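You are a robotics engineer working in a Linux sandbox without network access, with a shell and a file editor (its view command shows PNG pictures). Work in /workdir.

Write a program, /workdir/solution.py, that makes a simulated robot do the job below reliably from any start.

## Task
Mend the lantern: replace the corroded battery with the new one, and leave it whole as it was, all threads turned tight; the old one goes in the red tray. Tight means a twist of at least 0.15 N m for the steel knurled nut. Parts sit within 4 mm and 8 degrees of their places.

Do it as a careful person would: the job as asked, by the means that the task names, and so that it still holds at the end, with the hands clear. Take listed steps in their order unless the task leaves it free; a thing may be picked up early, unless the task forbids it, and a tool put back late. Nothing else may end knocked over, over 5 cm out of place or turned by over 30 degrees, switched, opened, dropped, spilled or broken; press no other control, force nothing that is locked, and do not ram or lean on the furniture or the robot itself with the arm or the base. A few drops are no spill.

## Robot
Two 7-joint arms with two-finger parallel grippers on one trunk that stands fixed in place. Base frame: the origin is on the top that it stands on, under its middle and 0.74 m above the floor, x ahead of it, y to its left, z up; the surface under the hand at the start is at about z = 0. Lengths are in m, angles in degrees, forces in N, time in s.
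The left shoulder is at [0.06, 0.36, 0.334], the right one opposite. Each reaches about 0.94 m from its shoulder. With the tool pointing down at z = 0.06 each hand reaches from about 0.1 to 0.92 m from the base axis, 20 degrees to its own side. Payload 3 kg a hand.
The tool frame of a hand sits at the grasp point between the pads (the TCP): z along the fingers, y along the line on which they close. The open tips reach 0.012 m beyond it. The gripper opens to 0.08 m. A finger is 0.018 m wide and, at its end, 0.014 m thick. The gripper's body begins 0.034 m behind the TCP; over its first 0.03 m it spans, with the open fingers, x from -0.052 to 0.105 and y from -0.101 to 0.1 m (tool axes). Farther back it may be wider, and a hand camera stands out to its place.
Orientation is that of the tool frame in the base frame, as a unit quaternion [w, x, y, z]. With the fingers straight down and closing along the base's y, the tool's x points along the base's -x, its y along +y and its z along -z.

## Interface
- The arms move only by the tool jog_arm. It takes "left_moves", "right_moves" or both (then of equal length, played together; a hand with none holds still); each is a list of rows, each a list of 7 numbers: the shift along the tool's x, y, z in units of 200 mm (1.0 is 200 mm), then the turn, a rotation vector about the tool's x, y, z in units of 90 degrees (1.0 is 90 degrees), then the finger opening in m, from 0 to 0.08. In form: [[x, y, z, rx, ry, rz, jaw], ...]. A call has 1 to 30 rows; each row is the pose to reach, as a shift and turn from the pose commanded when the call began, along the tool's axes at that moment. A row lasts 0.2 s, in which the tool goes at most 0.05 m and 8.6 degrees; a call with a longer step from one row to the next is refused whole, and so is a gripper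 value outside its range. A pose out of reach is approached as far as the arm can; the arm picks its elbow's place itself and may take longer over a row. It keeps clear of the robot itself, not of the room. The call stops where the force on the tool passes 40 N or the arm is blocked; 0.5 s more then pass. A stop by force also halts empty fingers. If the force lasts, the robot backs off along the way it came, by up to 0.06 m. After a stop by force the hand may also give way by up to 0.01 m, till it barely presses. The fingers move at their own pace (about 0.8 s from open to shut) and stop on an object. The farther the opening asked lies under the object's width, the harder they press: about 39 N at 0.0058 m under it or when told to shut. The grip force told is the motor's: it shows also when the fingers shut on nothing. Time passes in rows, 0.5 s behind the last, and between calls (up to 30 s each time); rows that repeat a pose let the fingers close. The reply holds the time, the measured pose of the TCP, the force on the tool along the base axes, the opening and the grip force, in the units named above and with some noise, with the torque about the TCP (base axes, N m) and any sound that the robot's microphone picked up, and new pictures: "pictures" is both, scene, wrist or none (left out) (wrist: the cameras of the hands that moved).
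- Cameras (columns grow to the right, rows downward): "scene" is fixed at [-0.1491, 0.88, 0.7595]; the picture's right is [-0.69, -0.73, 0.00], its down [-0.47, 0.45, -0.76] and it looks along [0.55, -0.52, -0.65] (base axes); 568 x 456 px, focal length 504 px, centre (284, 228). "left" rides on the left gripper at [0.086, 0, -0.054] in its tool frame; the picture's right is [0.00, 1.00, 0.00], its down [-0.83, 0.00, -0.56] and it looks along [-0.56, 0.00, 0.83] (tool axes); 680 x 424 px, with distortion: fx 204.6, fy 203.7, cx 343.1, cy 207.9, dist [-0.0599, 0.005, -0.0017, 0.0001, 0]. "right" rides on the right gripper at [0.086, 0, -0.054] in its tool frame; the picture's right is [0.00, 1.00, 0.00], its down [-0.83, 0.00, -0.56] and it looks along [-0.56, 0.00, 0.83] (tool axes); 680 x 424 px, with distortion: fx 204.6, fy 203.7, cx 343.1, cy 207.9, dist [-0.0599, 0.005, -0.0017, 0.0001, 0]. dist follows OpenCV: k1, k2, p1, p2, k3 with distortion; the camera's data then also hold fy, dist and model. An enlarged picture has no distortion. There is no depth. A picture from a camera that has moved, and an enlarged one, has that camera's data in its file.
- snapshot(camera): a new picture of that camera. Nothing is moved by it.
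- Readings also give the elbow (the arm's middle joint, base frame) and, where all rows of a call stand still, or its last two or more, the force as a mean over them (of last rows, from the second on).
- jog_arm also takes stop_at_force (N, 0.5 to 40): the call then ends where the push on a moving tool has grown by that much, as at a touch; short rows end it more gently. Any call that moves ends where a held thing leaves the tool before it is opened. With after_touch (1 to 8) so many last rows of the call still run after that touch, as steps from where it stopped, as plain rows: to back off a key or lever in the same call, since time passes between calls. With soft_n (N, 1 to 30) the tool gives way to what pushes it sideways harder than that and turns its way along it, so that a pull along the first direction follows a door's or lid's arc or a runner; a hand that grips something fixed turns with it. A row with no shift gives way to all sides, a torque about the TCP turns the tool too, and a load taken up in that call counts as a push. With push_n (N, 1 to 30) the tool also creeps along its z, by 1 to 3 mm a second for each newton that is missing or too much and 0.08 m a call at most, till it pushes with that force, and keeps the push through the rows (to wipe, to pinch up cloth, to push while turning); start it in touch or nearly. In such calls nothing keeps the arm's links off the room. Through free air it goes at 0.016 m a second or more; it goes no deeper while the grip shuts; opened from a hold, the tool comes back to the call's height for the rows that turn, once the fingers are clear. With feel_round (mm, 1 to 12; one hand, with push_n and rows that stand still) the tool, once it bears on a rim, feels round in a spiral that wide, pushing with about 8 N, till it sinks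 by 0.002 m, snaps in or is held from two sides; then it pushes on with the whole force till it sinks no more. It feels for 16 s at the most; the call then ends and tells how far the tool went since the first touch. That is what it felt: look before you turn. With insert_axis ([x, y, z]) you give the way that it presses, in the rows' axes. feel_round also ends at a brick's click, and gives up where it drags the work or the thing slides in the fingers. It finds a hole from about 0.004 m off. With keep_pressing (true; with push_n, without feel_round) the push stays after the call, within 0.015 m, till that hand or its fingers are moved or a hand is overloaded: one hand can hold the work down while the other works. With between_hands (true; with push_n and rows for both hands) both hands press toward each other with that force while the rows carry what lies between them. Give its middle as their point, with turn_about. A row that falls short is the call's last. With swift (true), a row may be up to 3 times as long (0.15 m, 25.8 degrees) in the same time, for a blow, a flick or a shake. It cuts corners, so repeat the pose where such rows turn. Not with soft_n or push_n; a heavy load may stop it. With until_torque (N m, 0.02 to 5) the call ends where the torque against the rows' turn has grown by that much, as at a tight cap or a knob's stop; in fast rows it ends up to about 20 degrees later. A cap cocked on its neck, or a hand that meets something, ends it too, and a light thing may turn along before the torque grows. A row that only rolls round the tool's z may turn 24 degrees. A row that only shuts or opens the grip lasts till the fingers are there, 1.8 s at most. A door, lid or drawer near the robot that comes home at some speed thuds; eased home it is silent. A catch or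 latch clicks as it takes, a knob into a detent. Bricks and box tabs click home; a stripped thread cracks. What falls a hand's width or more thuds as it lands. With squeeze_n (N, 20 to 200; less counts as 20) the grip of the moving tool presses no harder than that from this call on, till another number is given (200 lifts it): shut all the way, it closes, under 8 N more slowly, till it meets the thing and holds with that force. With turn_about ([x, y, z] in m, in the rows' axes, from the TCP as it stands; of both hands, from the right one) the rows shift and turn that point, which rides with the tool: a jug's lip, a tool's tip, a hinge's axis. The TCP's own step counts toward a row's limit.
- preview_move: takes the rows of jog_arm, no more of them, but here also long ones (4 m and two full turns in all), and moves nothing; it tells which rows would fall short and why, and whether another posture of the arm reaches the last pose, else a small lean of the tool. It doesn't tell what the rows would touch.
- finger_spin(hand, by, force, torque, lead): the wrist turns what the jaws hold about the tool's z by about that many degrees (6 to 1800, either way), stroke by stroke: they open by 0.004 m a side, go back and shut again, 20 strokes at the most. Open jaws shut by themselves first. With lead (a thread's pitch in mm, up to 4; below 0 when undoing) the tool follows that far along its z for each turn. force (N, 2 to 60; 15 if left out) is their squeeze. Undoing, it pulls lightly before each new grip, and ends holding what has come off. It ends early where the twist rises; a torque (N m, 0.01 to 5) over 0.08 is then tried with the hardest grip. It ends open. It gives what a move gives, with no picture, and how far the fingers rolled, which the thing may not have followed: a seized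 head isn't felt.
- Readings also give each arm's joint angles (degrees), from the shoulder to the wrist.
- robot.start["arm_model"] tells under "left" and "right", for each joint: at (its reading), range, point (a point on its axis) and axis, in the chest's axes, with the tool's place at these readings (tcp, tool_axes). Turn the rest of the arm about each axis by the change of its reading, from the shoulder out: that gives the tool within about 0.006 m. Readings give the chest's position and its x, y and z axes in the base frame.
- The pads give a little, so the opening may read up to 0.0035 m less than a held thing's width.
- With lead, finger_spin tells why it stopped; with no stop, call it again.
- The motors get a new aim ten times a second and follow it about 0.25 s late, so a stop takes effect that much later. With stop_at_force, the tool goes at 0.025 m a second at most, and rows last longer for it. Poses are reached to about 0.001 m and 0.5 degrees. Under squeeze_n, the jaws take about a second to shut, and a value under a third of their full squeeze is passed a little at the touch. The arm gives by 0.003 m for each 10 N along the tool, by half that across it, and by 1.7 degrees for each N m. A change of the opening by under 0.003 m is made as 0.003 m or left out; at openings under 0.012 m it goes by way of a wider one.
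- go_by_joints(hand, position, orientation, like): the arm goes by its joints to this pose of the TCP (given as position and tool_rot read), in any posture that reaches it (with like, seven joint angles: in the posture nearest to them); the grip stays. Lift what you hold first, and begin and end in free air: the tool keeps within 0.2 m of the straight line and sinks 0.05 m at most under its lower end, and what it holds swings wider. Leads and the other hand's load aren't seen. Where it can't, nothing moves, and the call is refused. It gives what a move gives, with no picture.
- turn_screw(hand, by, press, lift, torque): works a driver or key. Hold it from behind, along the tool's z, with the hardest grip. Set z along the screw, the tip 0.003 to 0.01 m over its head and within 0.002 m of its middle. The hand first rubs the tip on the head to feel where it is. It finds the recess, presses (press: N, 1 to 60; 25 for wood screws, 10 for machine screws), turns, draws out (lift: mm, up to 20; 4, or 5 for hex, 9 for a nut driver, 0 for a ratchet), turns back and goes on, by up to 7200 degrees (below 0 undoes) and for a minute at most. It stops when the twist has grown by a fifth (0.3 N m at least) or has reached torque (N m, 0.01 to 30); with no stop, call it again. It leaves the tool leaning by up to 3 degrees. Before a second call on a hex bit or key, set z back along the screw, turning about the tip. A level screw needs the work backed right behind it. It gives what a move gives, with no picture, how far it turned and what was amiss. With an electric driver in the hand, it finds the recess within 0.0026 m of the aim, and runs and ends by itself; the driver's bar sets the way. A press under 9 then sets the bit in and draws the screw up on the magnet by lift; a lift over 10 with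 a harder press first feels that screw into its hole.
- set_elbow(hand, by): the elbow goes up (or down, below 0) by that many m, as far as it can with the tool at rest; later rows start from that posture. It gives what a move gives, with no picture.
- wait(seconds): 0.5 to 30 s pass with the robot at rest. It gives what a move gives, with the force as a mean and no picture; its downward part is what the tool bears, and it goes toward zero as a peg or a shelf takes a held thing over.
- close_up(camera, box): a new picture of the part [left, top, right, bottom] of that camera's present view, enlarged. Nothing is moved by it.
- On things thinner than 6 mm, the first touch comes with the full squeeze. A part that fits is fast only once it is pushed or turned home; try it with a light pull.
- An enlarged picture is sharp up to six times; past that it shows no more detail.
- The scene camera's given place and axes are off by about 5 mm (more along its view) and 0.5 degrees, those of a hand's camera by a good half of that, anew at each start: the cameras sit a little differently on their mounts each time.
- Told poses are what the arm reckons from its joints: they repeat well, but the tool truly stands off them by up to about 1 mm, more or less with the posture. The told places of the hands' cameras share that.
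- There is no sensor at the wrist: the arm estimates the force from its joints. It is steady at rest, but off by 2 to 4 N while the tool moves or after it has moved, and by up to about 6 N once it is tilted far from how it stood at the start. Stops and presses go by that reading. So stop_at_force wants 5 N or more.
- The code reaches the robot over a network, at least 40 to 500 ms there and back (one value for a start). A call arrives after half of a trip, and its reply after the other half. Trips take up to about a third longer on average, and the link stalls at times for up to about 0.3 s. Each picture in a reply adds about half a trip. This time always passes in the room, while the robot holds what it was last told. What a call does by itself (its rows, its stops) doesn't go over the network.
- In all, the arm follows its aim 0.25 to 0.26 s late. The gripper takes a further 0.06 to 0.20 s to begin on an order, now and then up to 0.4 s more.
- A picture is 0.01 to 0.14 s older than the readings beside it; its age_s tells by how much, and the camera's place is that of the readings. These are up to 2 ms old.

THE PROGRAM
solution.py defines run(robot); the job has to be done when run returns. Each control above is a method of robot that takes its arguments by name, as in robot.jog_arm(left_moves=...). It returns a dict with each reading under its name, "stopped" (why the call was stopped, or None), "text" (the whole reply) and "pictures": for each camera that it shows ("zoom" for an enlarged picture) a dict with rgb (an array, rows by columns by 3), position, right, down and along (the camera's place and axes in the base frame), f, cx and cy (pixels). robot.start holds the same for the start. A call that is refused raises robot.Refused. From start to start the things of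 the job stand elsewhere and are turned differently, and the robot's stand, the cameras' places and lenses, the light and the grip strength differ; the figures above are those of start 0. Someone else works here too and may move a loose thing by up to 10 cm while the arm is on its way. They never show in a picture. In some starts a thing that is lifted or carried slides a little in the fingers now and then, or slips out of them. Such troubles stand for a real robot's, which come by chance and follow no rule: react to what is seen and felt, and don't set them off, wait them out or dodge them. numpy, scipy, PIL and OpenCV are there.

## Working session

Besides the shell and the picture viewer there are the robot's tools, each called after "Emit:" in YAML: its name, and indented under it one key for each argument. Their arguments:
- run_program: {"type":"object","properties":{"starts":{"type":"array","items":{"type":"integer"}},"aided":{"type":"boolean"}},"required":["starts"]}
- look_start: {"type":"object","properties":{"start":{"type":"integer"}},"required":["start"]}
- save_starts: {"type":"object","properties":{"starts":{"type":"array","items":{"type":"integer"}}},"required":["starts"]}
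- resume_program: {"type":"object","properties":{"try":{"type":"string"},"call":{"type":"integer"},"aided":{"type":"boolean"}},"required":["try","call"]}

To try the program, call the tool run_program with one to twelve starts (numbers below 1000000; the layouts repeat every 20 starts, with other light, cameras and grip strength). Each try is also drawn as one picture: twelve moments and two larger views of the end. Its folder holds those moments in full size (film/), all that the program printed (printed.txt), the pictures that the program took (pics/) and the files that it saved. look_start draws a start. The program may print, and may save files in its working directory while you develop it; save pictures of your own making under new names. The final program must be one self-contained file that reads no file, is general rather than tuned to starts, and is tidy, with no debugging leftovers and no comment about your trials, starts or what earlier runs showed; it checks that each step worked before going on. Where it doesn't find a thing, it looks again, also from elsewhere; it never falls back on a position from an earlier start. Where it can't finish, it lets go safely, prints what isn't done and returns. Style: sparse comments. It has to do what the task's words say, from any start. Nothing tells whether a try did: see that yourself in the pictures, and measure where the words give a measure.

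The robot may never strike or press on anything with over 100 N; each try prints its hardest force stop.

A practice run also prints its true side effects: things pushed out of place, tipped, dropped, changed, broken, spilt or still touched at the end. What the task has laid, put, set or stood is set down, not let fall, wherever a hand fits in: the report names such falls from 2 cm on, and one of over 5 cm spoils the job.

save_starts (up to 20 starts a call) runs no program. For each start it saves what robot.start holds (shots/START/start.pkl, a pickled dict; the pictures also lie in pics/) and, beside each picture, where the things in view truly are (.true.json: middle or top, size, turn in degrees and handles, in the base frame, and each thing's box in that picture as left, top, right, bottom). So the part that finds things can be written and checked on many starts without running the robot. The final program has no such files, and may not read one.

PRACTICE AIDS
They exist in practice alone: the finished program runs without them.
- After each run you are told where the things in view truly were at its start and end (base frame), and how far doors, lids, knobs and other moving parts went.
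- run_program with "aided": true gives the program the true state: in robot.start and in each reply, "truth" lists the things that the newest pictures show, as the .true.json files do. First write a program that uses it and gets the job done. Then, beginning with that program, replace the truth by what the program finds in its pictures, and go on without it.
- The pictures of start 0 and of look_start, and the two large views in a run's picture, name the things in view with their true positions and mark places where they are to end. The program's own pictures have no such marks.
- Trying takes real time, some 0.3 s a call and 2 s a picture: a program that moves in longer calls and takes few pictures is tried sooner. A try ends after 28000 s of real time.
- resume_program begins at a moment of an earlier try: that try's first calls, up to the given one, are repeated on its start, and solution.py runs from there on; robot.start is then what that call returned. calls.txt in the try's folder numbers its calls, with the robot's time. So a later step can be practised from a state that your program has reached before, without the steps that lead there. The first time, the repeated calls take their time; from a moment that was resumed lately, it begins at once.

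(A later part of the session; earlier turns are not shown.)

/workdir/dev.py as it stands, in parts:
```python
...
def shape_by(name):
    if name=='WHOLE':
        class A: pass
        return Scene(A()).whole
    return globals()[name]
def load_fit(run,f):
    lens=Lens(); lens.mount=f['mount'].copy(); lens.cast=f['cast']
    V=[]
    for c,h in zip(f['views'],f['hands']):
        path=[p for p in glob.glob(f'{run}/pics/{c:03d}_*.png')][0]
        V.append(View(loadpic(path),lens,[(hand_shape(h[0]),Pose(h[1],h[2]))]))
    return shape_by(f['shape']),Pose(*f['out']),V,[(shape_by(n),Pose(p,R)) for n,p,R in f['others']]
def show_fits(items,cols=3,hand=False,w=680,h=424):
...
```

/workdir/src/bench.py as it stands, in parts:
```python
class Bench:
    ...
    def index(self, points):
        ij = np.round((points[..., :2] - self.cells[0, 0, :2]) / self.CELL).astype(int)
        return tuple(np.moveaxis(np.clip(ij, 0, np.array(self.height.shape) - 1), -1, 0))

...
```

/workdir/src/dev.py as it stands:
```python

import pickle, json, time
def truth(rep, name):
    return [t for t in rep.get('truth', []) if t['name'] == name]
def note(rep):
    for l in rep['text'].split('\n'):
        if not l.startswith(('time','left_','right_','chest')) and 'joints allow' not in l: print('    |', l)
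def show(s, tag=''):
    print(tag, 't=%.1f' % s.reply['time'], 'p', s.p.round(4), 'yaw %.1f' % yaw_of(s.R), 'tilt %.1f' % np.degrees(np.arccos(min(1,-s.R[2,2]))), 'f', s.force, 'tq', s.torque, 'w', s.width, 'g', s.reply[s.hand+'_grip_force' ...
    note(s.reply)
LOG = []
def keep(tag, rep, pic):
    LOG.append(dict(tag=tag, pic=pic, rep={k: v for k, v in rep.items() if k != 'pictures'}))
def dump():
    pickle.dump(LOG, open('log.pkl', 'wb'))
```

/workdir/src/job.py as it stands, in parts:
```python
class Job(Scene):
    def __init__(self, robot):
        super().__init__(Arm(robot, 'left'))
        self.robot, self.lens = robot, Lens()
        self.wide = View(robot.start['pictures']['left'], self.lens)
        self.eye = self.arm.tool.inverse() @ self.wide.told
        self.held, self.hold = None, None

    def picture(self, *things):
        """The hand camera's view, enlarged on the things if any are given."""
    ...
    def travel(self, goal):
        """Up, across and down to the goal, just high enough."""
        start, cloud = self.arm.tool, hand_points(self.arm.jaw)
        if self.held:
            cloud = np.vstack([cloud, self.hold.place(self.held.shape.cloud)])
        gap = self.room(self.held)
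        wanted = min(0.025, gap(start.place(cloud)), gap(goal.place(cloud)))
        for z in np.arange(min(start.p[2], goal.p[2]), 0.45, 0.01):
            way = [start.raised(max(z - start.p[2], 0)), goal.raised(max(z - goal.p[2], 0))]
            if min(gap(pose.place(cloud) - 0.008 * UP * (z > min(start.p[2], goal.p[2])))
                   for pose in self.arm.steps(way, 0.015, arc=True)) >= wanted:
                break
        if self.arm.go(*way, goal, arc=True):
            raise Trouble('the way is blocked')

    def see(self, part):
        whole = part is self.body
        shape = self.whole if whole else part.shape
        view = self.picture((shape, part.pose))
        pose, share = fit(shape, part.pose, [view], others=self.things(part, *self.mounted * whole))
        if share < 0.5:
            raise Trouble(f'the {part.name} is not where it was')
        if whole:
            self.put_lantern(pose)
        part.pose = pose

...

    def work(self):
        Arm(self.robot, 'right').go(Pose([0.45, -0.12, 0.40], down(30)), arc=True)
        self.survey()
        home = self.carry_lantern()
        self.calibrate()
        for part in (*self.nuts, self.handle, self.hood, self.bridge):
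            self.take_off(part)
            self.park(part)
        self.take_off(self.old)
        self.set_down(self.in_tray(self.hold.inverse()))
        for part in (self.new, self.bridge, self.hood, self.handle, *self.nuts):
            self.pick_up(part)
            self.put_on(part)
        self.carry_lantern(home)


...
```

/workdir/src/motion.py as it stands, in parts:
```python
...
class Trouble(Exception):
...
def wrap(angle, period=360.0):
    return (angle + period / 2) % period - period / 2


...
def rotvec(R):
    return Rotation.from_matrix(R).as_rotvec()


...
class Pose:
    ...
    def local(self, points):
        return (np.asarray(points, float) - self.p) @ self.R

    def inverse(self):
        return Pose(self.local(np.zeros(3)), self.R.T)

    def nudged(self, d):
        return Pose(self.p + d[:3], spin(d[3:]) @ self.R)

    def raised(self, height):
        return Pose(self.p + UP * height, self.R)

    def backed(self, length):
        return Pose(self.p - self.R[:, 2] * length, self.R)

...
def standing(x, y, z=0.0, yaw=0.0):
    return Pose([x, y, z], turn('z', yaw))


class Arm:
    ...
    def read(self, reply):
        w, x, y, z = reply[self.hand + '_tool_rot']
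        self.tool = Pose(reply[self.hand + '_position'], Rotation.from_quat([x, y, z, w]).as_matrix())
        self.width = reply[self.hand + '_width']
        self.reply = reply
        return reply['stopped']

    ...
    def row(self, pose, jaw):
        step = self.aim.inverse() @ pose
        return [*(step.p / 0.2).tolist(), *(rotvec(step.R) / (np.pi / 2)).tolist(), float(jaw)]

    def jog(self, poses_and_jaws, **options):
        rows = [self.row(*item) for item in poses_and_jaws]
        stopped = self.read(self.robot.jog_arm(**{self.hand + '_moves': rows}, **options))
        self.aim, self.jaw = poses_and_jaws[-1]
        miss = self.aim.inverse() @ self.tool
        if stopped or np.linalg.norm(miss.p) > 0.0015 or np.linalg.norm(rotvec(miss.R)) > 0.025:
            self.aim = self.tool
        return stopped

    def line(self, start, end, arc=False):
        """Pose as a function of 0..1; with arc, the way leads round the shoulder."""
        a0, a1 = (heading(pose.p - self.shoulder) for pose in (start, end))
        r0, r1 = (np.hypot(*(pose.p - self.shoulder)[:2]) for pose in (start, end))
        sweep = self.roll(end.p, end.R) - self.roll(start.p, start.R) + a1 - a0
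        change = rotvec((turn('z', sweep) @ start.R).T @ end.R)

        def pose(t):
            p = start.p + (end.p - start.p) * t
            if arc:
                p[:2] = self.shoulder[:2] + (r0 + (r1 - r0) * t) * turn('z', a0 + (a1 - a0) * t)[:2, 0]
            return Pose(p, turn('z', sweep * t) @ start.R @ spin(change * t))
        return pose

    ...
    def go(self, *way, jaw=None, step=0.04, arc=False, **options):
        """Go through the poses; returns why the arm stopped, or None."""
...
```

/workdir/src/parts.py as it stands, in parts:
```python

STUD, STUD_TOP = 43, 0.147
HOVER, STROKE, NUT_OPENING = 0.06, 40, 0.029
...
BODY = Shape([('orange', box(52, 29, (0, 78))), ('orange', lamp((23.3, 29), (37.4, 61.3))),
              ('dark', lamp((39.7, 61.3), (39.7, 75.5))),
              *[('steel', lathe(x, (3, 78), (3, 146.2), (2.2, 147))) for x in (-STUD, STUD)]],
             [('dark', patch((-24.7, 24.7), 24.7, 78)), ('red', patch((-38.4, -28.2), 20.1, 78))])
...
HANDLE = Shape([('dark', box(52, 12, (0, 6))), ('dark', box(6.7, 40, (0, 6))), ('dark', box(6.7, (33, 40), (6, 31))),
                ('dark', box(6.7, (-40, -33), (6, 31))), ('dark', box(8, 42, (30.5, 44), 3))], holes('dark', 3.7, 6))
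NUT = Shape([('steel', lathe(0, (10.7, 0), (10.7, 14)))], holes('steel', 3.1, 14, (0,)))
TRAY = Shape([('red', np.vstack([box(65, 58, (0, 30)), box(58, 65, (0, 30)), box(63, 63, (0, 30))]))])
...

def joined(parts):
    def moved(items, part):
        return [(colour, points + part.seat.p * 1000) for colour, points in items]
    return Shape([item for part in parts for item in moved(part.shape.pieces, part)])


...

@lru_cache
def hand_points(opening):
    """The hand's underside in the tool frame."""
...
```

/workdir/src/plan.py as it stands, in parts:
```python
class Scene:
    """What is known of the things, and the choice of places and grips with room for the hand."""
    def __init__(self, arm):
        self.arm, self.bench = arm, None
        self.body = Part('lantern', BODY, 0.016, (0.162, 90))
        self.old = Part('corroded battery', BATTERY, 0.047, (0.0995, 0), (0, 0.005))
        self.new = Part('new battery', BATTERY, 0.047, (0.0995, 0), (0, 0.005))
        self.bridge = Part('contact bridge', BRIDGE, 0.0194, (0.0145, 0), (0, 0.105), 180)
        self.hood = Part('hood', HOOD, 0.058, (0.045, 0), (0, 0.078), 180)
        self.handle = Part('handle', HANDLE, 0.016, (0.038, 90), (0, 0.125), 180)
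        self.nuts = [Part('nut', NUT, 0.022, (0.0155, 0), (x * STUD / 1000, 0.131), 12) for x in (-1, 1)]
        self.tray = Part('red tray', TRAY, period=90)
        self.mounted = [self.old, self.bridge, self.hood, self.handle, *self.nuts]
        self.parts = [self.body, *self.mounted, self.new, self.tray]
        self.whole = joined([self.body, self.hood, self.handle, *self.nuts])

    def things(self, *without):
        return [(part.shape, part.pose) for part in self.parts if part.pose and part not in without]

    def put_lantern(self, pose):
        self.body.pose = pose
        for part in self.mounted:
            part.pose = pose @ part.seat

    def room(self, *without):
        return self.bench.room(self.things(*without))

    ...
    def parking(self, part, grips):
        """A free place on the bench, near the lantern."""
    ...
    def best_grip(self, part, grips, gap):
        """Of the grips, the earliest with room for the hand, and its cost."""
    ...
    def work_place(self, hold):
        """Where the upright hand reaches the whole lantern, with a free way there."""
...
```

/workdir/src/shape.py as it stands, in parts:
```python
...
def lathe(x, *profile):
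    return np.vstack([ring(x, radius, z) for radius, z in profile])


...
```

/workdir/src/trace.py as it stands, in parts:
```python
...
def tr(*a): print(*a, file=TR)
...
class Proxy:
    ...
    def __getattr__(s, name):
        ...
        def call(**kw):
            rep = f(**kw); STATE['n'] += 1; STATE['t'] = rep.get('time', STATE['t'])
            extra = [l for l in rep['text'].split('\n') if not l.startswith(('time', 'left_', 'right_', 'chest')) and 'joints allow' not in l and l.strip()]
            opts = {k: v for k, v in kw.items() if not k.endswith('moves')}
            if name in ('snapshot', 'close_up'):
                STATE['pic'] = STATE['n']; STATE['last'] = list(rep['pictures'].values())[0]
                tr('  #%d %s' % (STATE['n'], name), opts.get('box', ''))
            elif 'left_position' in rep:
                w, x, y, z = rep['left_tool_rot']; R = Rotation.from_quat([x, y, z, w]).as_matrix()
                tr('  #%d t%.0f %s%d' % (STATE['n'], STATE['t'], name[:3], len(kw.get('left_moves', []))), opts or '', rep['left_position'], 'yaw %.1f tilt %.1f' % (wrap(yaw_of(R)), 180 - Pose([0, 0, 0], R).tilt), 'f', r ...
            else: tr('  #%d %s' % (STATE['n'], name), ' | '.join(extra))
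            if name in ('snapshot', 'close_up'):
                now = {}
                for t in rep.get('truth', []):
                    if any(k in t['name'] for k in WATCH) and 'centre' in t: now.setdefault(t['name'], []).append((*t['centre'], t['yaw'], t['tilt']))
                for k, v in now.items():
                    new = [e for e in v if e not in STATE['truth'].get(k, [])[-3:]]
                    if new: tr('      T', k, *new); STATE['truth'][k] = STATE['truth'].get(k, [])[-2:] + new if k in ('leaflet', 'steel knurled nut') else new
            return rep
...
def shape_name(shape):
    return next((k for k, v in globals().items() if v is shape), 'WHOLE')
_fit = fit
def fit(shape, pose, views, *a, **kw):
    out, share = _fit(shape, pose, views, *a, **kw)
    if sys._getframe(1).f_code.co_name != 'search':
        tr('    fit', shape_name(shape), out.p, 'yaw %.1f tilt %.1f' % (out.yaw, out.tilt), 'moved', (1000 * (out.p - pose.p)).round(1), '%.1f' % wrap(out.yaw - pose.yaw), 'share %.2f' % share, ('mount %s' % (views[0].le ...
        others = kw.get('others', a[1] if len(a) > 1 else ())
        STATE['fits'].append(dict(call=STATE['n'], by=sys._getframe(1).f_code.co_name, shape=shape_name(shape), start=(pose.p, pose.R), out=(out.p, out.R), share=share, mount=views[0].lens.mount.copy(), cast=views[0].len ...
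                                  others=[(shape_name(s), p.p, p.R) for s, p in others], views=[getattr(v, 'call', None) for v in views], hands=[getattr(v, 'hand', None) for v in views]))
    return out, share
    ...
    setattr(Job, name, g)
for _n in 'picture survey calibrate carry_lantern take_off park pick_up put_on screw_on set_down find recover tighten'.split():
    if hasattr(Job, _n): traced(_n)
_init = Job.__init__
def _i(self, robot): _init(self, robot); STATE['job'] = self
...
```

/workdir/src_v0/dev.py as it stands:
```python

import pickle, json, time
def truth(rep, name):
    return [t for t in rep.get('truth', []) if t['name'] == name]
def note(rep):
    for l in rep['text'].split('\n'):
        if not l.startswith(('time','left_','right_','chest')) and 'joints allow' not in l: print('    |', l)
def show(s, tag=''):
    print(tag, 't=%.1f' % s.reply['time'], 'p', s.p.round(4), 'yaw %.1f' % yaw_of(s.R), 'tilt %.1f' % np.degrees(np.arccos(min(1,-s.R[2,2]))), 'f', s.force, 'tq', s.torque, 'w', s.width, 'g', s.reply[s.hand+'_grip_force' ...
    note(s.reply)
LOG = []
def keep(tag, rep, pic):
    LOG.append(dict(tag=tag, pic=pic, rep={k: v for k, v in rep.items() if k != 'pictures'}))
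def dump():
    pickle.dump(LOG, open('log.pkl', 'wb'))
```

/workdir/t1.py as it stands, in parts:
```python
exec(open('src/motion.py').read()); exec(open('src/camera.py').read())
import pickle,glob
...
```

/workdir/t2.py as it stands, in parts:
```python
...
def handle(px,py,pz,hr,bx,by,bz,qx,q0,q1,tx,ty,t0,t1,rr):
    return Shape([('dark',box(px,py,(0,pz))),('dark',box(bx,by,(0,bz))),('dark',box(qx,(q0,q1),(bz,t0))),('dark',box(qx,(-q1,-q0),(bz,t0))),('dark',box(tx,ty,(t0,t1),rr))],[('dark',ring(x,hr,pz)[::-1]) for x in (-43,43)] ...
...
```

```bash
cd /workdir && python3 - <<'E'
s=open('dev.py').read()
s=s.replace("""        path=[p for p in glob.glob(f'{run}/pics/{c:03d}_*.png')][0]
""","""        path=pic_path(run,c)
""")
s+='''def pic_path(run,c):
    calls=[int(l.split()[0]) for l in open(run+'/calls.txt') if l.split()[-1] in ('snapshot','close_up')]
    files=sorted((p for p in glob.glob(run+'/pics/*.png') if '/000_' not in p),key=lambda p:int(p.split('/')[-1].split('_')[0]))
    return files[calls.index(c)]
'''
open('dev.py','w').write(s)
exec(s)
show_fits([('012_start0',c) for c in (28,56,63)]+[('012_start8',c) for c in (28,56,63)],hand=True,w=600,h=375)
E
```

```text
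(no output)
```

View /workdir/v/m.png

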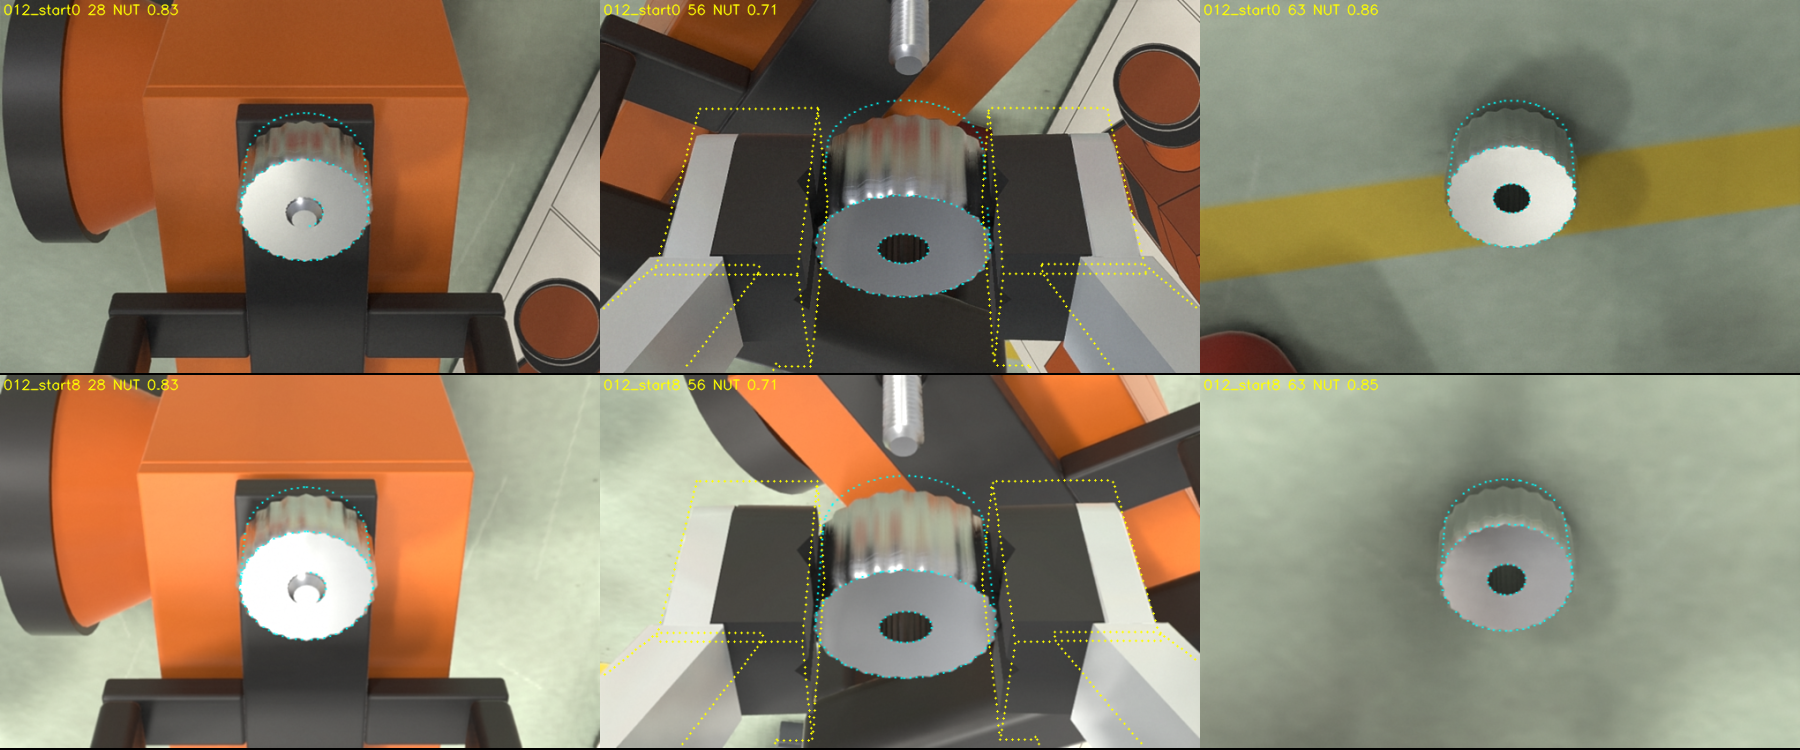

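```bash
cd /workdir && python3 - <<'E'
p='src/motion.py'; s=open(p).read()
a=s.index("    def jog(self"); b=s.index("    def line(self")
s=s[:a]+'''    def jog(self, poses_and_jaws, pressing=False, **options):
        """Rows count from the commanded pose, which is not told; aim keeps track of it."""
        rows = [self.row(*item) for item in poses_and_jaws]
        stopped = self.read(self.robot.jog_arm(**{self.hand + '_moves': rows}, **options))
        self.aim, self.jaw = poses_and_jaws[-1]
        miss = np.concatenate([self.tool.p - self.aim.p, rotvec(self.tool.R @ self.aim.R.T)])
        lost = stopped or not pressing and (np.linalg.norm(miss[:3]) > 0.002 or np.linalg.norm(miss[3:]) > 0.03)
        self.aim = self.aim.nudged(miss * (1.0 if lost else 0.0 if pressing else 0.3))
        return stopped

'''+s[b:]
open(p,'w').write(s)
p='src/parts.py'; s=open(p).read()
s=s.replace("lathe(0, (10.7, 0), (10.7, 14))","lathe(0, (8, 0), (10.8, 2), (10.8, 14))")
s=s.replace("def joined(parts):","@lru_cache\ndef joined(*parts):")
s=s.replace("STUD, STUD_TOP = 43, 0.147","STUD, STUD_TOP, THREAD, LEAD = 43, 0.147, 0.006, 0.001")
open(p,'w').write(s)
p='src/plan.py'; s=open(p).read()
s=s.replace("joined([self.body, self.hood, self.handle, *self.nuts])","joined(self.body, self.hood, self.handle, *self.nuts)")
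s=s.replace("""        self.body.pose = pose
        for part in self.mounted:
            part.pose = pose @ part.seat
""","""        for part in self.mounted:
            part.pose = pose @ (self.body.pose.inverse() @ part.pose if part.pose else part.seat)
        self.body.pose = pose
""")
open(p,'w').write(s)
p='src/job.py'; s=open(p).read()
a=s.index("    def see(self"); b=s.index("    def work(self")
s=s[:a]+'''    def fit_lantern(self, view, guesses):
        shell = [part for part in (self.hood, self.handle) if part in self.mounted]
        shape = joined(self.body, *shell) if shell else BODY
        others = [thing for part in self.parts if part not in (self.body, *shell) for thing in [(part.shape, part.pose)]]
        pose, share = max((fit(shape, guess, [view], others=others) for guess in guesses), key=lambda f: f[1])
        if share < 0.4:
            raise Trouble('the lantern is not where it was')
        self.put_lantern(pose)

    def see(self, part):
        on_lantern = part is self.body or part in self.mounted
        view = self.picture((part.shape, part.pose), *[(BODY, self.body.pose)] * on_lantern)
        if on_lantern:
            self.fit_lantern(view, [self.body.pose])
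        if part is not self.body:
            pose, share = fit(part.shape, part.pose, [view], others=self.things(part))
            if share < 0.4:
                raise Trouble(f'the {part.name} is not where it was')
            part.pose = Pose(pose.p, part.pose.R) if part in self.nuts else pose

    def approach(self, part, grip, opening):
        self.arm.jaw = opening
        self.travel((part.pose @ grip).backed(HOVER))
        self.see(part)
        tool = part.pose @ grip
        self.arm.go(tool.backed(HOVER - 0.015))
        if self.arm.go(tool, step=0.004, stop_at_force=7):
            raise Trouble(f'the hand met something at the {part.name}')

    def close_on(self, part):
        self.arm.grip(0.0)
        if not -0.005 < self.arm.width - part.width < 0.003:
            raise Trouble(f'no grip on the {part.name}')

    def sight(self, view, guess):
        """The held part's pose in the hand, as the picture has it."""
        tool = self.arm.tool
        doubt = np.kron(np.eye(2), tool.R) @ np.diag([0.003, 0.001, 0.003, 0.01, 0.05, 0.01])
        pose, share = fit(self.held.shape, tool @ guess, [view], doubt, self.things(self.held))
        if share < 0.3:
            raise Trouble(f'the {self.held.name} is not in the hand')
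        return tool.inverse() @ pose

    def take(self, part, grip):
        """Shut the fingers, and note how the part looks in them, to tell later whether it slid."""
        self.close_on(part)
        off = (part.pose @ grip).local(self.arm.tool.p)
        self.held, self.hold = part, Pose(-off * [1, 0, 1]) @ grip.inverse()
        self.sighted = self.sight(self.picture((part.shape, part.pose)), self.hold)

    def see_hold(self, *things):
        view = self.picture((self.held.shape, self.arm.tool @ self.hold), *things)
        sighted = self.sight(view, self.sighted)
        slide = sighted @ self.sighted.inverse()
        self.note_slide(slide)
        if np.linalg.norm(slide.p) > 0.0012 or slide.tilt > 1.5:
            self.hold, self.sighted = slide @ self.hold, sighted
        self.held.pose = self.arm.tool @ self.hold
        return view

    def note_slide(self, slide):
        pass

    def lower(self, goal):
        """Down to the goal till it bears; returns the height by which it stays above."""
        self.arm.go(goal.raised(-0.004), step=0.0025, stop_at_force=6)
        return self.arm.tool.p[2] - goal.p[2]

    def let_go(self, part):
        self.held = None
        self.arm.grip(NUT_OPENING if part in self.nuts and part in self.mounted else part.opening)
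        self.arm.go(self.arm.aim.backed(HOVER), step=0.02)
        self.see(part)

    def carry_lantern(self, goal=None):
        grip = self.best_grip(self.body, self.body.grips, self.room(self.body, *self.mounted))[0]
        home = self.body.pose
        if goal is None:
            goal = self.work_place(grip)
        else:
            grip = self.first_grip
        self.first_grip = grip
        self.approach(self.body, grip, self.body.opening)
        self.close_on(self.body)
        self.arm.go(self.arm.aim.raised(0.011), step=0.004)
        self.arm.go((goal @ grip).raised(0.011), step=0.012)
        self.lower(goal @ grip)
        self.put_lantern(goal)
        self.let_go(self.body)
        return home

    def at_nut(self, nut, angle=0.0):
        return (Pose(nut.pose.p, self.body.pose.R) @ nut.grip).turned(angle)

    def wind(self, nut, degrees):
        """Note a turn of the nut on its thread; above 0 undoes."""
        height = np.clip(nut.pose.p[2] + LEAD * degrees / 360, nut.seat.p[2], nut.seat.p[2] + THREAD)
        nut.pose = Pose([*nut.pose.p[:2], height], self.body.pose.R)

    def spin_nut(self, nut, sign):
        """Three quick strokes on a nut that runs free."""
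        self.arm.go(self.at_nut(nut, -sign * STROKE), jaw=NUT_OPENING)
        rows, swing = [], sign * np.linspace(-STROKE, STROKE, 5)
        for _ in range(3):
            for angle in swing:
                rows.append((self.at_nut(nut, angle), 0.0))
                self.wind(nut, sign * 2 * STROKE / len(swing))
            rows += [(self.at_nut(nut, angle), NUT_OPENING) for angle in swing[::-1]]
        if self.arm.jog(rows):
            raise Trouble('a nut is stuck')

    def wrench(self, nut, sign, push=0.008):
        """One slow stroke that presses the lantern to the bench; returns whether the nut took the lantern along."""
        self.arm.go(self.at_nut(nut, -sign * STROKE), jaw=NUT_OPENING)
        self.close_on(nut)
        start, turned = self.arm.aim.raised(-push), 0.0
        self.arm.go(start, step=0.004, pressing=True)
        yaw = self.body.pose.yaw
        for angle in sign * np.linspace(0, 2 * STROKE, 6)[1:]:
            self.arm.go(start.turned(angle), pressing=True)
            pivot = Pose(nut.pose.p)
            guesses = [pivot.turned(sign * k) @ pivot.inverse() @ self.body.pose for k in (0, 8, 16)]
            self.fit_lantern(self.picture((BODY, self.body.pose), (HANDLE, self.handle.pose)), guesses)
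            turned = sign * wrap(self.body.pose.yaw - yaw)
            if turned > 5:
                break
        self.arm.go(self.arm.aim.raised(push), step=0.004, pressing=True)
        self.arm.grip(NUT_OPENING)
        self.wind(nut, angle - sign * turned)
        return turned > 5

    def unscrew(self, nut):
        nut.pose = Pose(nut.pose.p, self.body.pose.R)
        self.approach(nut, nut.grip, NUT_OPENING)
        if self.wrench(nut, 1) and self.wrench(nut, 1, 0.011):
            raise Trouble('a nut is seized')
        for k in range(14):
            self.spin_nut(nut, 1)
            if k >= 8:
                self.arm.go(self.at_nut(nut))
                self.take(nut, nut.grip)
                if not self.arm.go(self.arm.aim.raised(0.006), step=0.001, stop_at_force=6):
                    return
                self.arm.grip(NUT_OPENING)
                self.held = None
        raise Trouble('a nut does not come off')

    def screw_on(self, nut):
        self.arm.go(self.arm.aim.turned(-STROKE), step=0.02)
        self.arm.grip(NUT_OPENING)
        self.held = None
        for k in range(8):
            self.spin_nut(nut, -1)
        if not any(self.wrench(nut, -1) for _ in range(14)):
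            raise Trouble('a nut does not turn tight')
        self.arm.go(self.at_nut(nut))

    def take_off(self, part):
        if part in self.nuts:
            self.unscrew(part)
        else:
            self.approach(part, part.grip, part.opening)
            self.take(part, part.grip)
        self.mounted.remove(part)
        self.arm.go(self.arm.aim.raised(STUD_TOP + 0.015 - (self.arm.aim @ self.hold).p[2]), step=0.006)
        self.see_hold()

    def set_down(self, tool):
        part, pose = self.held, tool @ self.hold
        self.travel(tool.raised(0.035))
        self.see_hold()
        tool = pose @ self.hold.inverse()
        self.arm.go(tool.raised(0.012))
        if abs(self.lower(tool)) > 0.006:
            raise Trouble(f'the {part.name} met something')
        part.pose = standing(*pose.p[:2], 0.004 * (part is self.old), pose.yaw)
        self.let_go(part)

    def park(self, part):
        self.set_down(self.parking(part, [self.hold.inverse(), part.grip]) @ self.hold.inverse())

    def pick_up(self, part):
        if part in self.nuts:
            grips = [part.grip.turned(k) for k in (0, 20, -20, 40, -40, 60, -60, 90, -90, 120, -120, 150, -150, 180)]
            part.pose = part.pose @ self.best_grip(part, grips, self.room(part))[0] @ part.grip.inverse()
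        for _ in range(3):
            grip = self.best_grip(part, part.grips, self.room(part))[0]
            self.approach(part, grip, part.opening)
            self.take(part, grip)
            self.arm.go(self.arm.aim.raised(0.02), step=0.006)
            if grip is part.grip:
                return
            self.park(part)
        raise Trouble(f'no upright grip on the {part.name}')

    def put_on(self, part):
        def over(height):
            return (self.body.pose @ part.seat).raised(height) @ self.hold.inverse()

        clear, proud = STUD_TOP + 0.015 - part.seat.p[2], THREAD * (part in self.nuts)
        self.travel(over(clear) @ Pose([-0.045, 0, 0]))
        self.fit_lantern(self.see_hold((BODY, self.body.pose)), [self.body.pose])
        self.arm.go(over(clear))
        self.arm.go(over(clear - 0.01))
        left = self.lower(over(proud))
        part.pose = (self.body.pose @ part.seat).raised(proud)
        if abs(left) > 0.004:
            raise Trouble(f'the {part.name} does not go home')
        self.mounted.append(part)
        if part in self.nuts:
            self.screw_on(part)
        self.let_go(part)

'''+s[b:]
s=s.replace("self.held, self.hold = None, None","self.held = self.hold = self.sighted = None")
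s=s.replace("for part in (self.new, self.bridge, self.hood, self.handle, *self.nuts):","for part in (self.new, self.bridge, self.hood, self.handle, *self.nuts[::-1]):")
s=s.replace("start, cloud = self.arm.tool, hand","start, cloud = self.arm.aim, hand")
open(p,'w').write(s)
p='src/trace.py'; s=open(p).read()
s=s.replace("_init = Job.__init__","Job.note_slide = lambda self, s: tr('    slide', (s.p * 1000).round(1), np.degrees(rotvec(s.R)).round(1))\n_init = Job.__init__")
s=s.replace("('STOP ' + str(rep['stopped'])) if rep['stopped'] else '', ' | '.join(extra))","('STOP ' + str(rep['stopped'])[:60]) if rep['stopped'] else '', ' | '.join(l for l in extra if not l.startswith('stopped')))")
s=s.replace("'picture survey","'wrench picture survey")
s=s.replace("""    return next((k for k, v in globals().items() if v is shape), 'WHOLE')""","""    return next((k for k, v in globals().items() if v is shape), {6: 'HOODED', 11: 'LIDDED', 13: 'WHOLE'}.get(len(shape.pieces)))""")
open(p,'w').write(s)
s=open('dev.py').read()
s=s.replace("""    if name=='WHOLE':
        class A: pass
        return Scene(A()).whole
""","""    sc=Scene(None)
    if name in ('WHOLE','LIDDED','HOODED'): return joined(*[sc.body,sc.hood,sc.handle,*sc.nuts][:{'WHOLE':5,'LIDDED':3,'HOODED':2}[name]])
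""")
open('dev.py','w').write(s)
E
./build.sh trace.py
cat > tv.sh <<'E'
#!/bin/sh
# tv.sh run_start from-pattern nlines
grep -v "T \(leaflet\|red bolt\|long\|blue\)" /workdir/runs/$1/trace.txt | awk -v p="$2" '$0 ~ p {f=1} f' | head -${3:-60} | cut -c1-${4:-190}
E
chmod +x tv.sh
```

```text
1036 solution.py
```

Emit:
run_program:
  starts: [0,1,8]
  aided: true

```text
start 0: the program ran to its end; ended at 470 s after 180 calls; force stops 1, the hardest at 58 N; side effects: ln old is still touched; picture: runs/014_start0/film.png
truly, at the start (base frame, m): orange lantern middle [0.285, 0.407, 0.074], turned -96.0 degrees; new battery middle [0.262, 0.219, 0.053], turned -92.0 degrees; lantern hood middle [0.308, 0.405, 0.101], turned -96.0 degrees; lantern handle middle [0.308, 0.405, 0.147], turned -96.0 degrees; steel knurled nut middle [0.313, 0.447, 0.138], turned -96.0 degrees; steel knurled nut middle [0.304, 0.362, 0.138], turned -96.0 degrees; scrap tray top [0.312, 0.608, 0.004], turned -81.0 degrees; leaflet middle [0.582, -0.12, 0.133], turned -90.0 degrees; long valve cover middle [0.398, 0.03, 0.007], turned -90.0 degrees; leaflet middle [0.546, 0.417, 0.133], turned -90.0 degrees; red tray middle [0.312, 0.608, 0.015], turned -81.0 degrees; refilled battery middle [0.298, -0.12, 0.058], turned -90.0 degrees; rubber valve cap middle [0.283, 0.002, 0.006], turned -90.0 degrees; rubber valve cap middle [0.283, 0.048, 0.006], turned -90.0 degrees; rubber valve cap middle [0.283, 0.094, 0.006], turned -90.0 degrees
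truly, at the end (base frame, m): orange lantern middle [0.315, 0.559, 0.074], turned -58.0 degrees; new battery middle [0.262, 0.219, 0.053], turned -92.0 degrees; contact bridge middle [0.169, -0.099, 0.006], turned -20.0 degrees; lantern hood middle [0.139, 0.051, 0.024], turned -140.0 degrees; lantern handle middle [0.4, 0.19, 0.022], turned -40.0 degrees; steel knurled nut middle [0.42, 0.71, 0.007], turned -73.0 degrees; steel knurled nut middle [0.13, 0.668, 0.007], turned 123.0 degrees; corroded battery middle [0.331, 0.585, 0.131], turned -74.0 degrees; scrap tray top [0.28, 0.678, 0.004], turned -66.0 degrees; red tray middle [0.28, 0.678, 0.015], turned -66.0 degrees; leaflet middle [0.546, 0.417, 0.133], turned -90.0 degrees; blue gauge carton middle [0.368, 0.82, 0.01], turned -86.0 degrees; flat brown box inner wall middle [0.183, 0.77, 0.002], turned to 0.0 degrees (shut 90.0, open 0.0); flat brown box right front ear middle [0.288, 0.821, 0.002], turned to -0.0 degrees (shut 90.0, open 0.0); flat brown box wall top middle [0.183, 0.796, 0.002], turned to -0.0 degrees (shut 90.0, open 0.0); flat brown box front wall middle [0.183, 0.823, 0.002], turned to -0.0 degrees (shut 90.0, open 0.0)
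truly, parts that move: flat brown box inner wall turns from 90 (shut) to 0 (open) degrees: 0 at the start, 0 to 0 on the way, 0 at the end; flat brown box right front ear turns from 90 (shut) to 0 (open) degrees: -0 at the start, -0 to -0 on the way, -0 at the end; flat brown box wall top turns from 90 (shut) to 0 (open) degrees: -0 at the start, -0 to -0 on the way, -0 at the end; flat brown box right side turns from 90 (shut) to 0 (open) degrees: -0 at the start, -0 to -0 on the way, -0 at the end; flat brown box front wall turns from 90 (shut) to 0 (open) degrees: -0 at the start, -0 to -0 on the way, -0 at the end; flat brown box left front ear turns from 90 (shut) to 0 (open) degrees: -0 at the start, -0 to -0 on the way, -0 at the end; flat brown box left side turns from 90 (shut) to 0 (open) degrees: -0 at the start, -0 to -0 on the way, -0 at the end
Not done: the way is blocked
t=470 calls=180

start 1: the program ran to its end; ended at 439 s after 180 calls; force stops 1, the hardest at 50 N; side effects: ln old is still touched; picture: runs/014_start1/film.png
truly, at the start (base frame, m): orange lantern middle [0.231, 0.401, 0.074], turned -83.0 degrees; new battery middle [0.337, 0.326, 0.053], turned -90.0 degrees; lantern hood middle [0.254, 0.403, 0.101], turned -83.0 degrees; lantern handle middle [0.254, 0.403, 0.147], turned -83.0 degrees; steel knurled nut middle [0.248, 0.446, 0.138], turned -83.0 degrees; steel knurled nut middle [0.259, 0.361, 0.138], turned -83.0 degrees; scrap tray top [0.235, 0.641, 0.004], turned -67.0 degrees; leaflet middle [0.607, 0.409, 0.133], turned -94.0 degrees; leaflet middle [0.582, -0.12, 0.133], turned -90.0 degrees; long valve cover middle [0.398, 0.03, 0.007], turned -90.0 degrees; red bolt carton middle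 [0.408, 0.284, 0.01], turned -98.0 degrees; rubber valve cap middle [0.283, 0.094, 0.006], turned -90.0 degrees; rubber valve cap middle [0.283, 0.048, 0.006], turned -90.0 degrees; rubber valve cap middle [0.283, 0.002, 0.006], turned -90.0 degrees; refilled battery middle [0.298, -0.12, 0.058], turned -90.0 degrees; red tray middle [0.235, 0.641, 0.015], turned -67.0 degrees
truly, at the end (base frame, m): orange lantern middle [0.323, 0.496, 0.074], turned -67.0 degrees; new battery middle [0.337, 0.326, 0.053], turned -90.0 degrees; contact bridge middle [0.152, 0.059, 0.006], turned -120.0 degrees; lantern hood middle [0.48, 0.68, 0.024], turned -60.0 degrees; lantern handle middle [0.341, 0.2, 0.022], turned -20.0 degrees; steel knurled nut middle [0.44, 0.61, 0.007], turned 11.0 degrees; steel knurled nut middle [0.42, 0.651, 0.007], turned -51.0 degrees; corroded battery middle [0.335, 0.523, 0.2], turned -64.0 degrees; scrap tray top [0.235, 0.641, 0.004], turned -67.0 degrees; red tray middle [0.235, 0.641, 0.015], turned -67.0 degrees; leaflet middle [0.607, 0.409, 0.133], turned -94.0 degrees; leaflet middle [0.582, -0.12, 0.133], turned -90.0 degrees; red bolt carton middle [0.408, 0.284, 0.01], turned -98.0 degrees; flat brown box inner wall middle [0.183, 0.77, 0.002], turned to 0.0 degrees (shut 90.0, open 0.0); blue gauge carton middle [0.368, 0.82, 0.01], turned -86.0 degrees; refilled battery middle [0.298, -0.12, 0.058], turned -90.0 degrees
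truly, parts that move: flat brown box inner wall turns from 90 (shut) to 0 (open) degrees: 0 at the start, 0 to 0 on the way, 0 at the end; flat brown box right front ear turns from 90 (shut) to 0 (open) degrees: -0 at the start, -0 to -0 on the way, -0 at the end; flat brown box wall top turns from 90 (shut) to 0 (open) degrees: -0 at the start, -0 to -0 on the way, -0 at the end; flat brown box front wall turns from 90 (shut) to 0 (open) degrees: -0 at the start, -0 to -0 on the way, -0 at the end; flat brown box right side turns from 90 (shut) to 0 (open) degrees: -0 at the start, -0 to -0 on the way, -0 at the end
Not done: the way is blocked
t=439 calls=180

start 8: the program ran to its end; ended at 410 s after 180 calls; force stops 1, the hardest at 40 N; side effects: ln old is still touched; picture: runs/014_start8/film.png
truly, at the start (base frame, m): orange lantern middle [0.296, 0.421, 0.074], turned -79.0 degrees; new battery middle [0.202, 0.277, 0.053], turned -124.0 degrees; lantern hood middle [0.319, 0.426, 0.101], turned -79.0 degrees; lantern handle middle [0.319, 0.426, 0.147], turned -79.0 degrees; steel knurled nut middle [0.311, 0.468, 0.138], turned -79.0 degrees; steel knurled nut middle [0.327, 0.383, 0.138], turned -79.0 degrees; scrap tray top [0.207, 0.607, 0.004], turned -90.0 degrees; leaflet middle [0.582, -0.12, 0.133], turned -90.0 degrees; long valve cover middle [0.398, 0.03, 0.007], turned -90.0 degrees; leaflet middle [0.608, 0.339, 0.133], turned -84.0 degrees; red bolt carton middle [0.408, 0.284, 0.01], turned -98.0 degrees; rubber valve cap middle [0.283, 0.048, 0.006], turned -90.0 degrees; red tray middle [0.207, 0.607, 0.015], turned -90.0 degrees; rubber valve cap middle [0.283, 0.094, 0.006], turned -90.0 degrees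; refilled battery middle [0.298, -0.12, 0.058], turned -90.0 degrees; rubber valve cap middle [0.283, 0.002, 0.006], turned -90.0 degrees
truly, at the end (base frame, m): orange lantern middle [0.346, 0.42, 0.074], turned -73.0 degrees; new battery middle [0.202, 0.277, 0.053], turned -124.0 degrees; contact bridge middle [0.35, 0.661, 0.006], turned -140.0 degrees; lantern hood middle [0.49, 0.63, 0.024], turned -80.0 degrees; lantern handle middle [0.351, 0.19, 0.022], turned -20.0 degrees; steel knurled nut middle [0.39, 0.582, 0.007], turned -64.0 degrees; steel knurled nut middle [0.42, 0.632, 0.007], turned -63.0 degrees; corroded battery middle [0.36, 0.458, 0.2], turned -68.0 degrees; scrap tray top [0.207, 0.607, 0.004], turned -90.0 degrees; red bolt carton middle [0.408, 0.284, 0.01], turned -98.0 degrees; leaflet middle [0.608, 0.339, 0.133], turned -84.0 degrees; red tray middle [0.207, 0.607, 0.015], turned -90.0 degrees; leaflet middle [0.582, -0.12, 0.133], turned -90.0 degrees; refilled battery middle [0.298, -0.12, 0.058], turned -90.0 degrees; long valve cover middle [0.398, 0.03, 0.007], turned -90.0 degrees; blue gauge carton middle [0.368, 0.82, 0.01], turned -86.0 degrees
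truly, parts that move: flat brown box right front ear turns from 90 (shut) to 0 (open) degrees: -0 at the start, -0 to -0 on the way, -0 at the end; flat brown box inner wall turns from 90 (shut) to 0 (open) degrees: 0 at the start, 0 to 0 on the way, 0 at the end; flat brown box wall top turns from 90 (shut) to 0 (open) degrees: -0 at the start, -0 to -0 on the way, -0 at the end; flat brown box front wall turns from 90 (shut) to 0 (open) degrees: -0 at the start, -0 to -0 on the way, -0 at the end; flat brown box right side turns from 90 (shut) to 0 (open) degrees: -0 at the start, -0 to -0 on the way, -0 at the end
Not done: the way is blocked
t=410 calls=180
```

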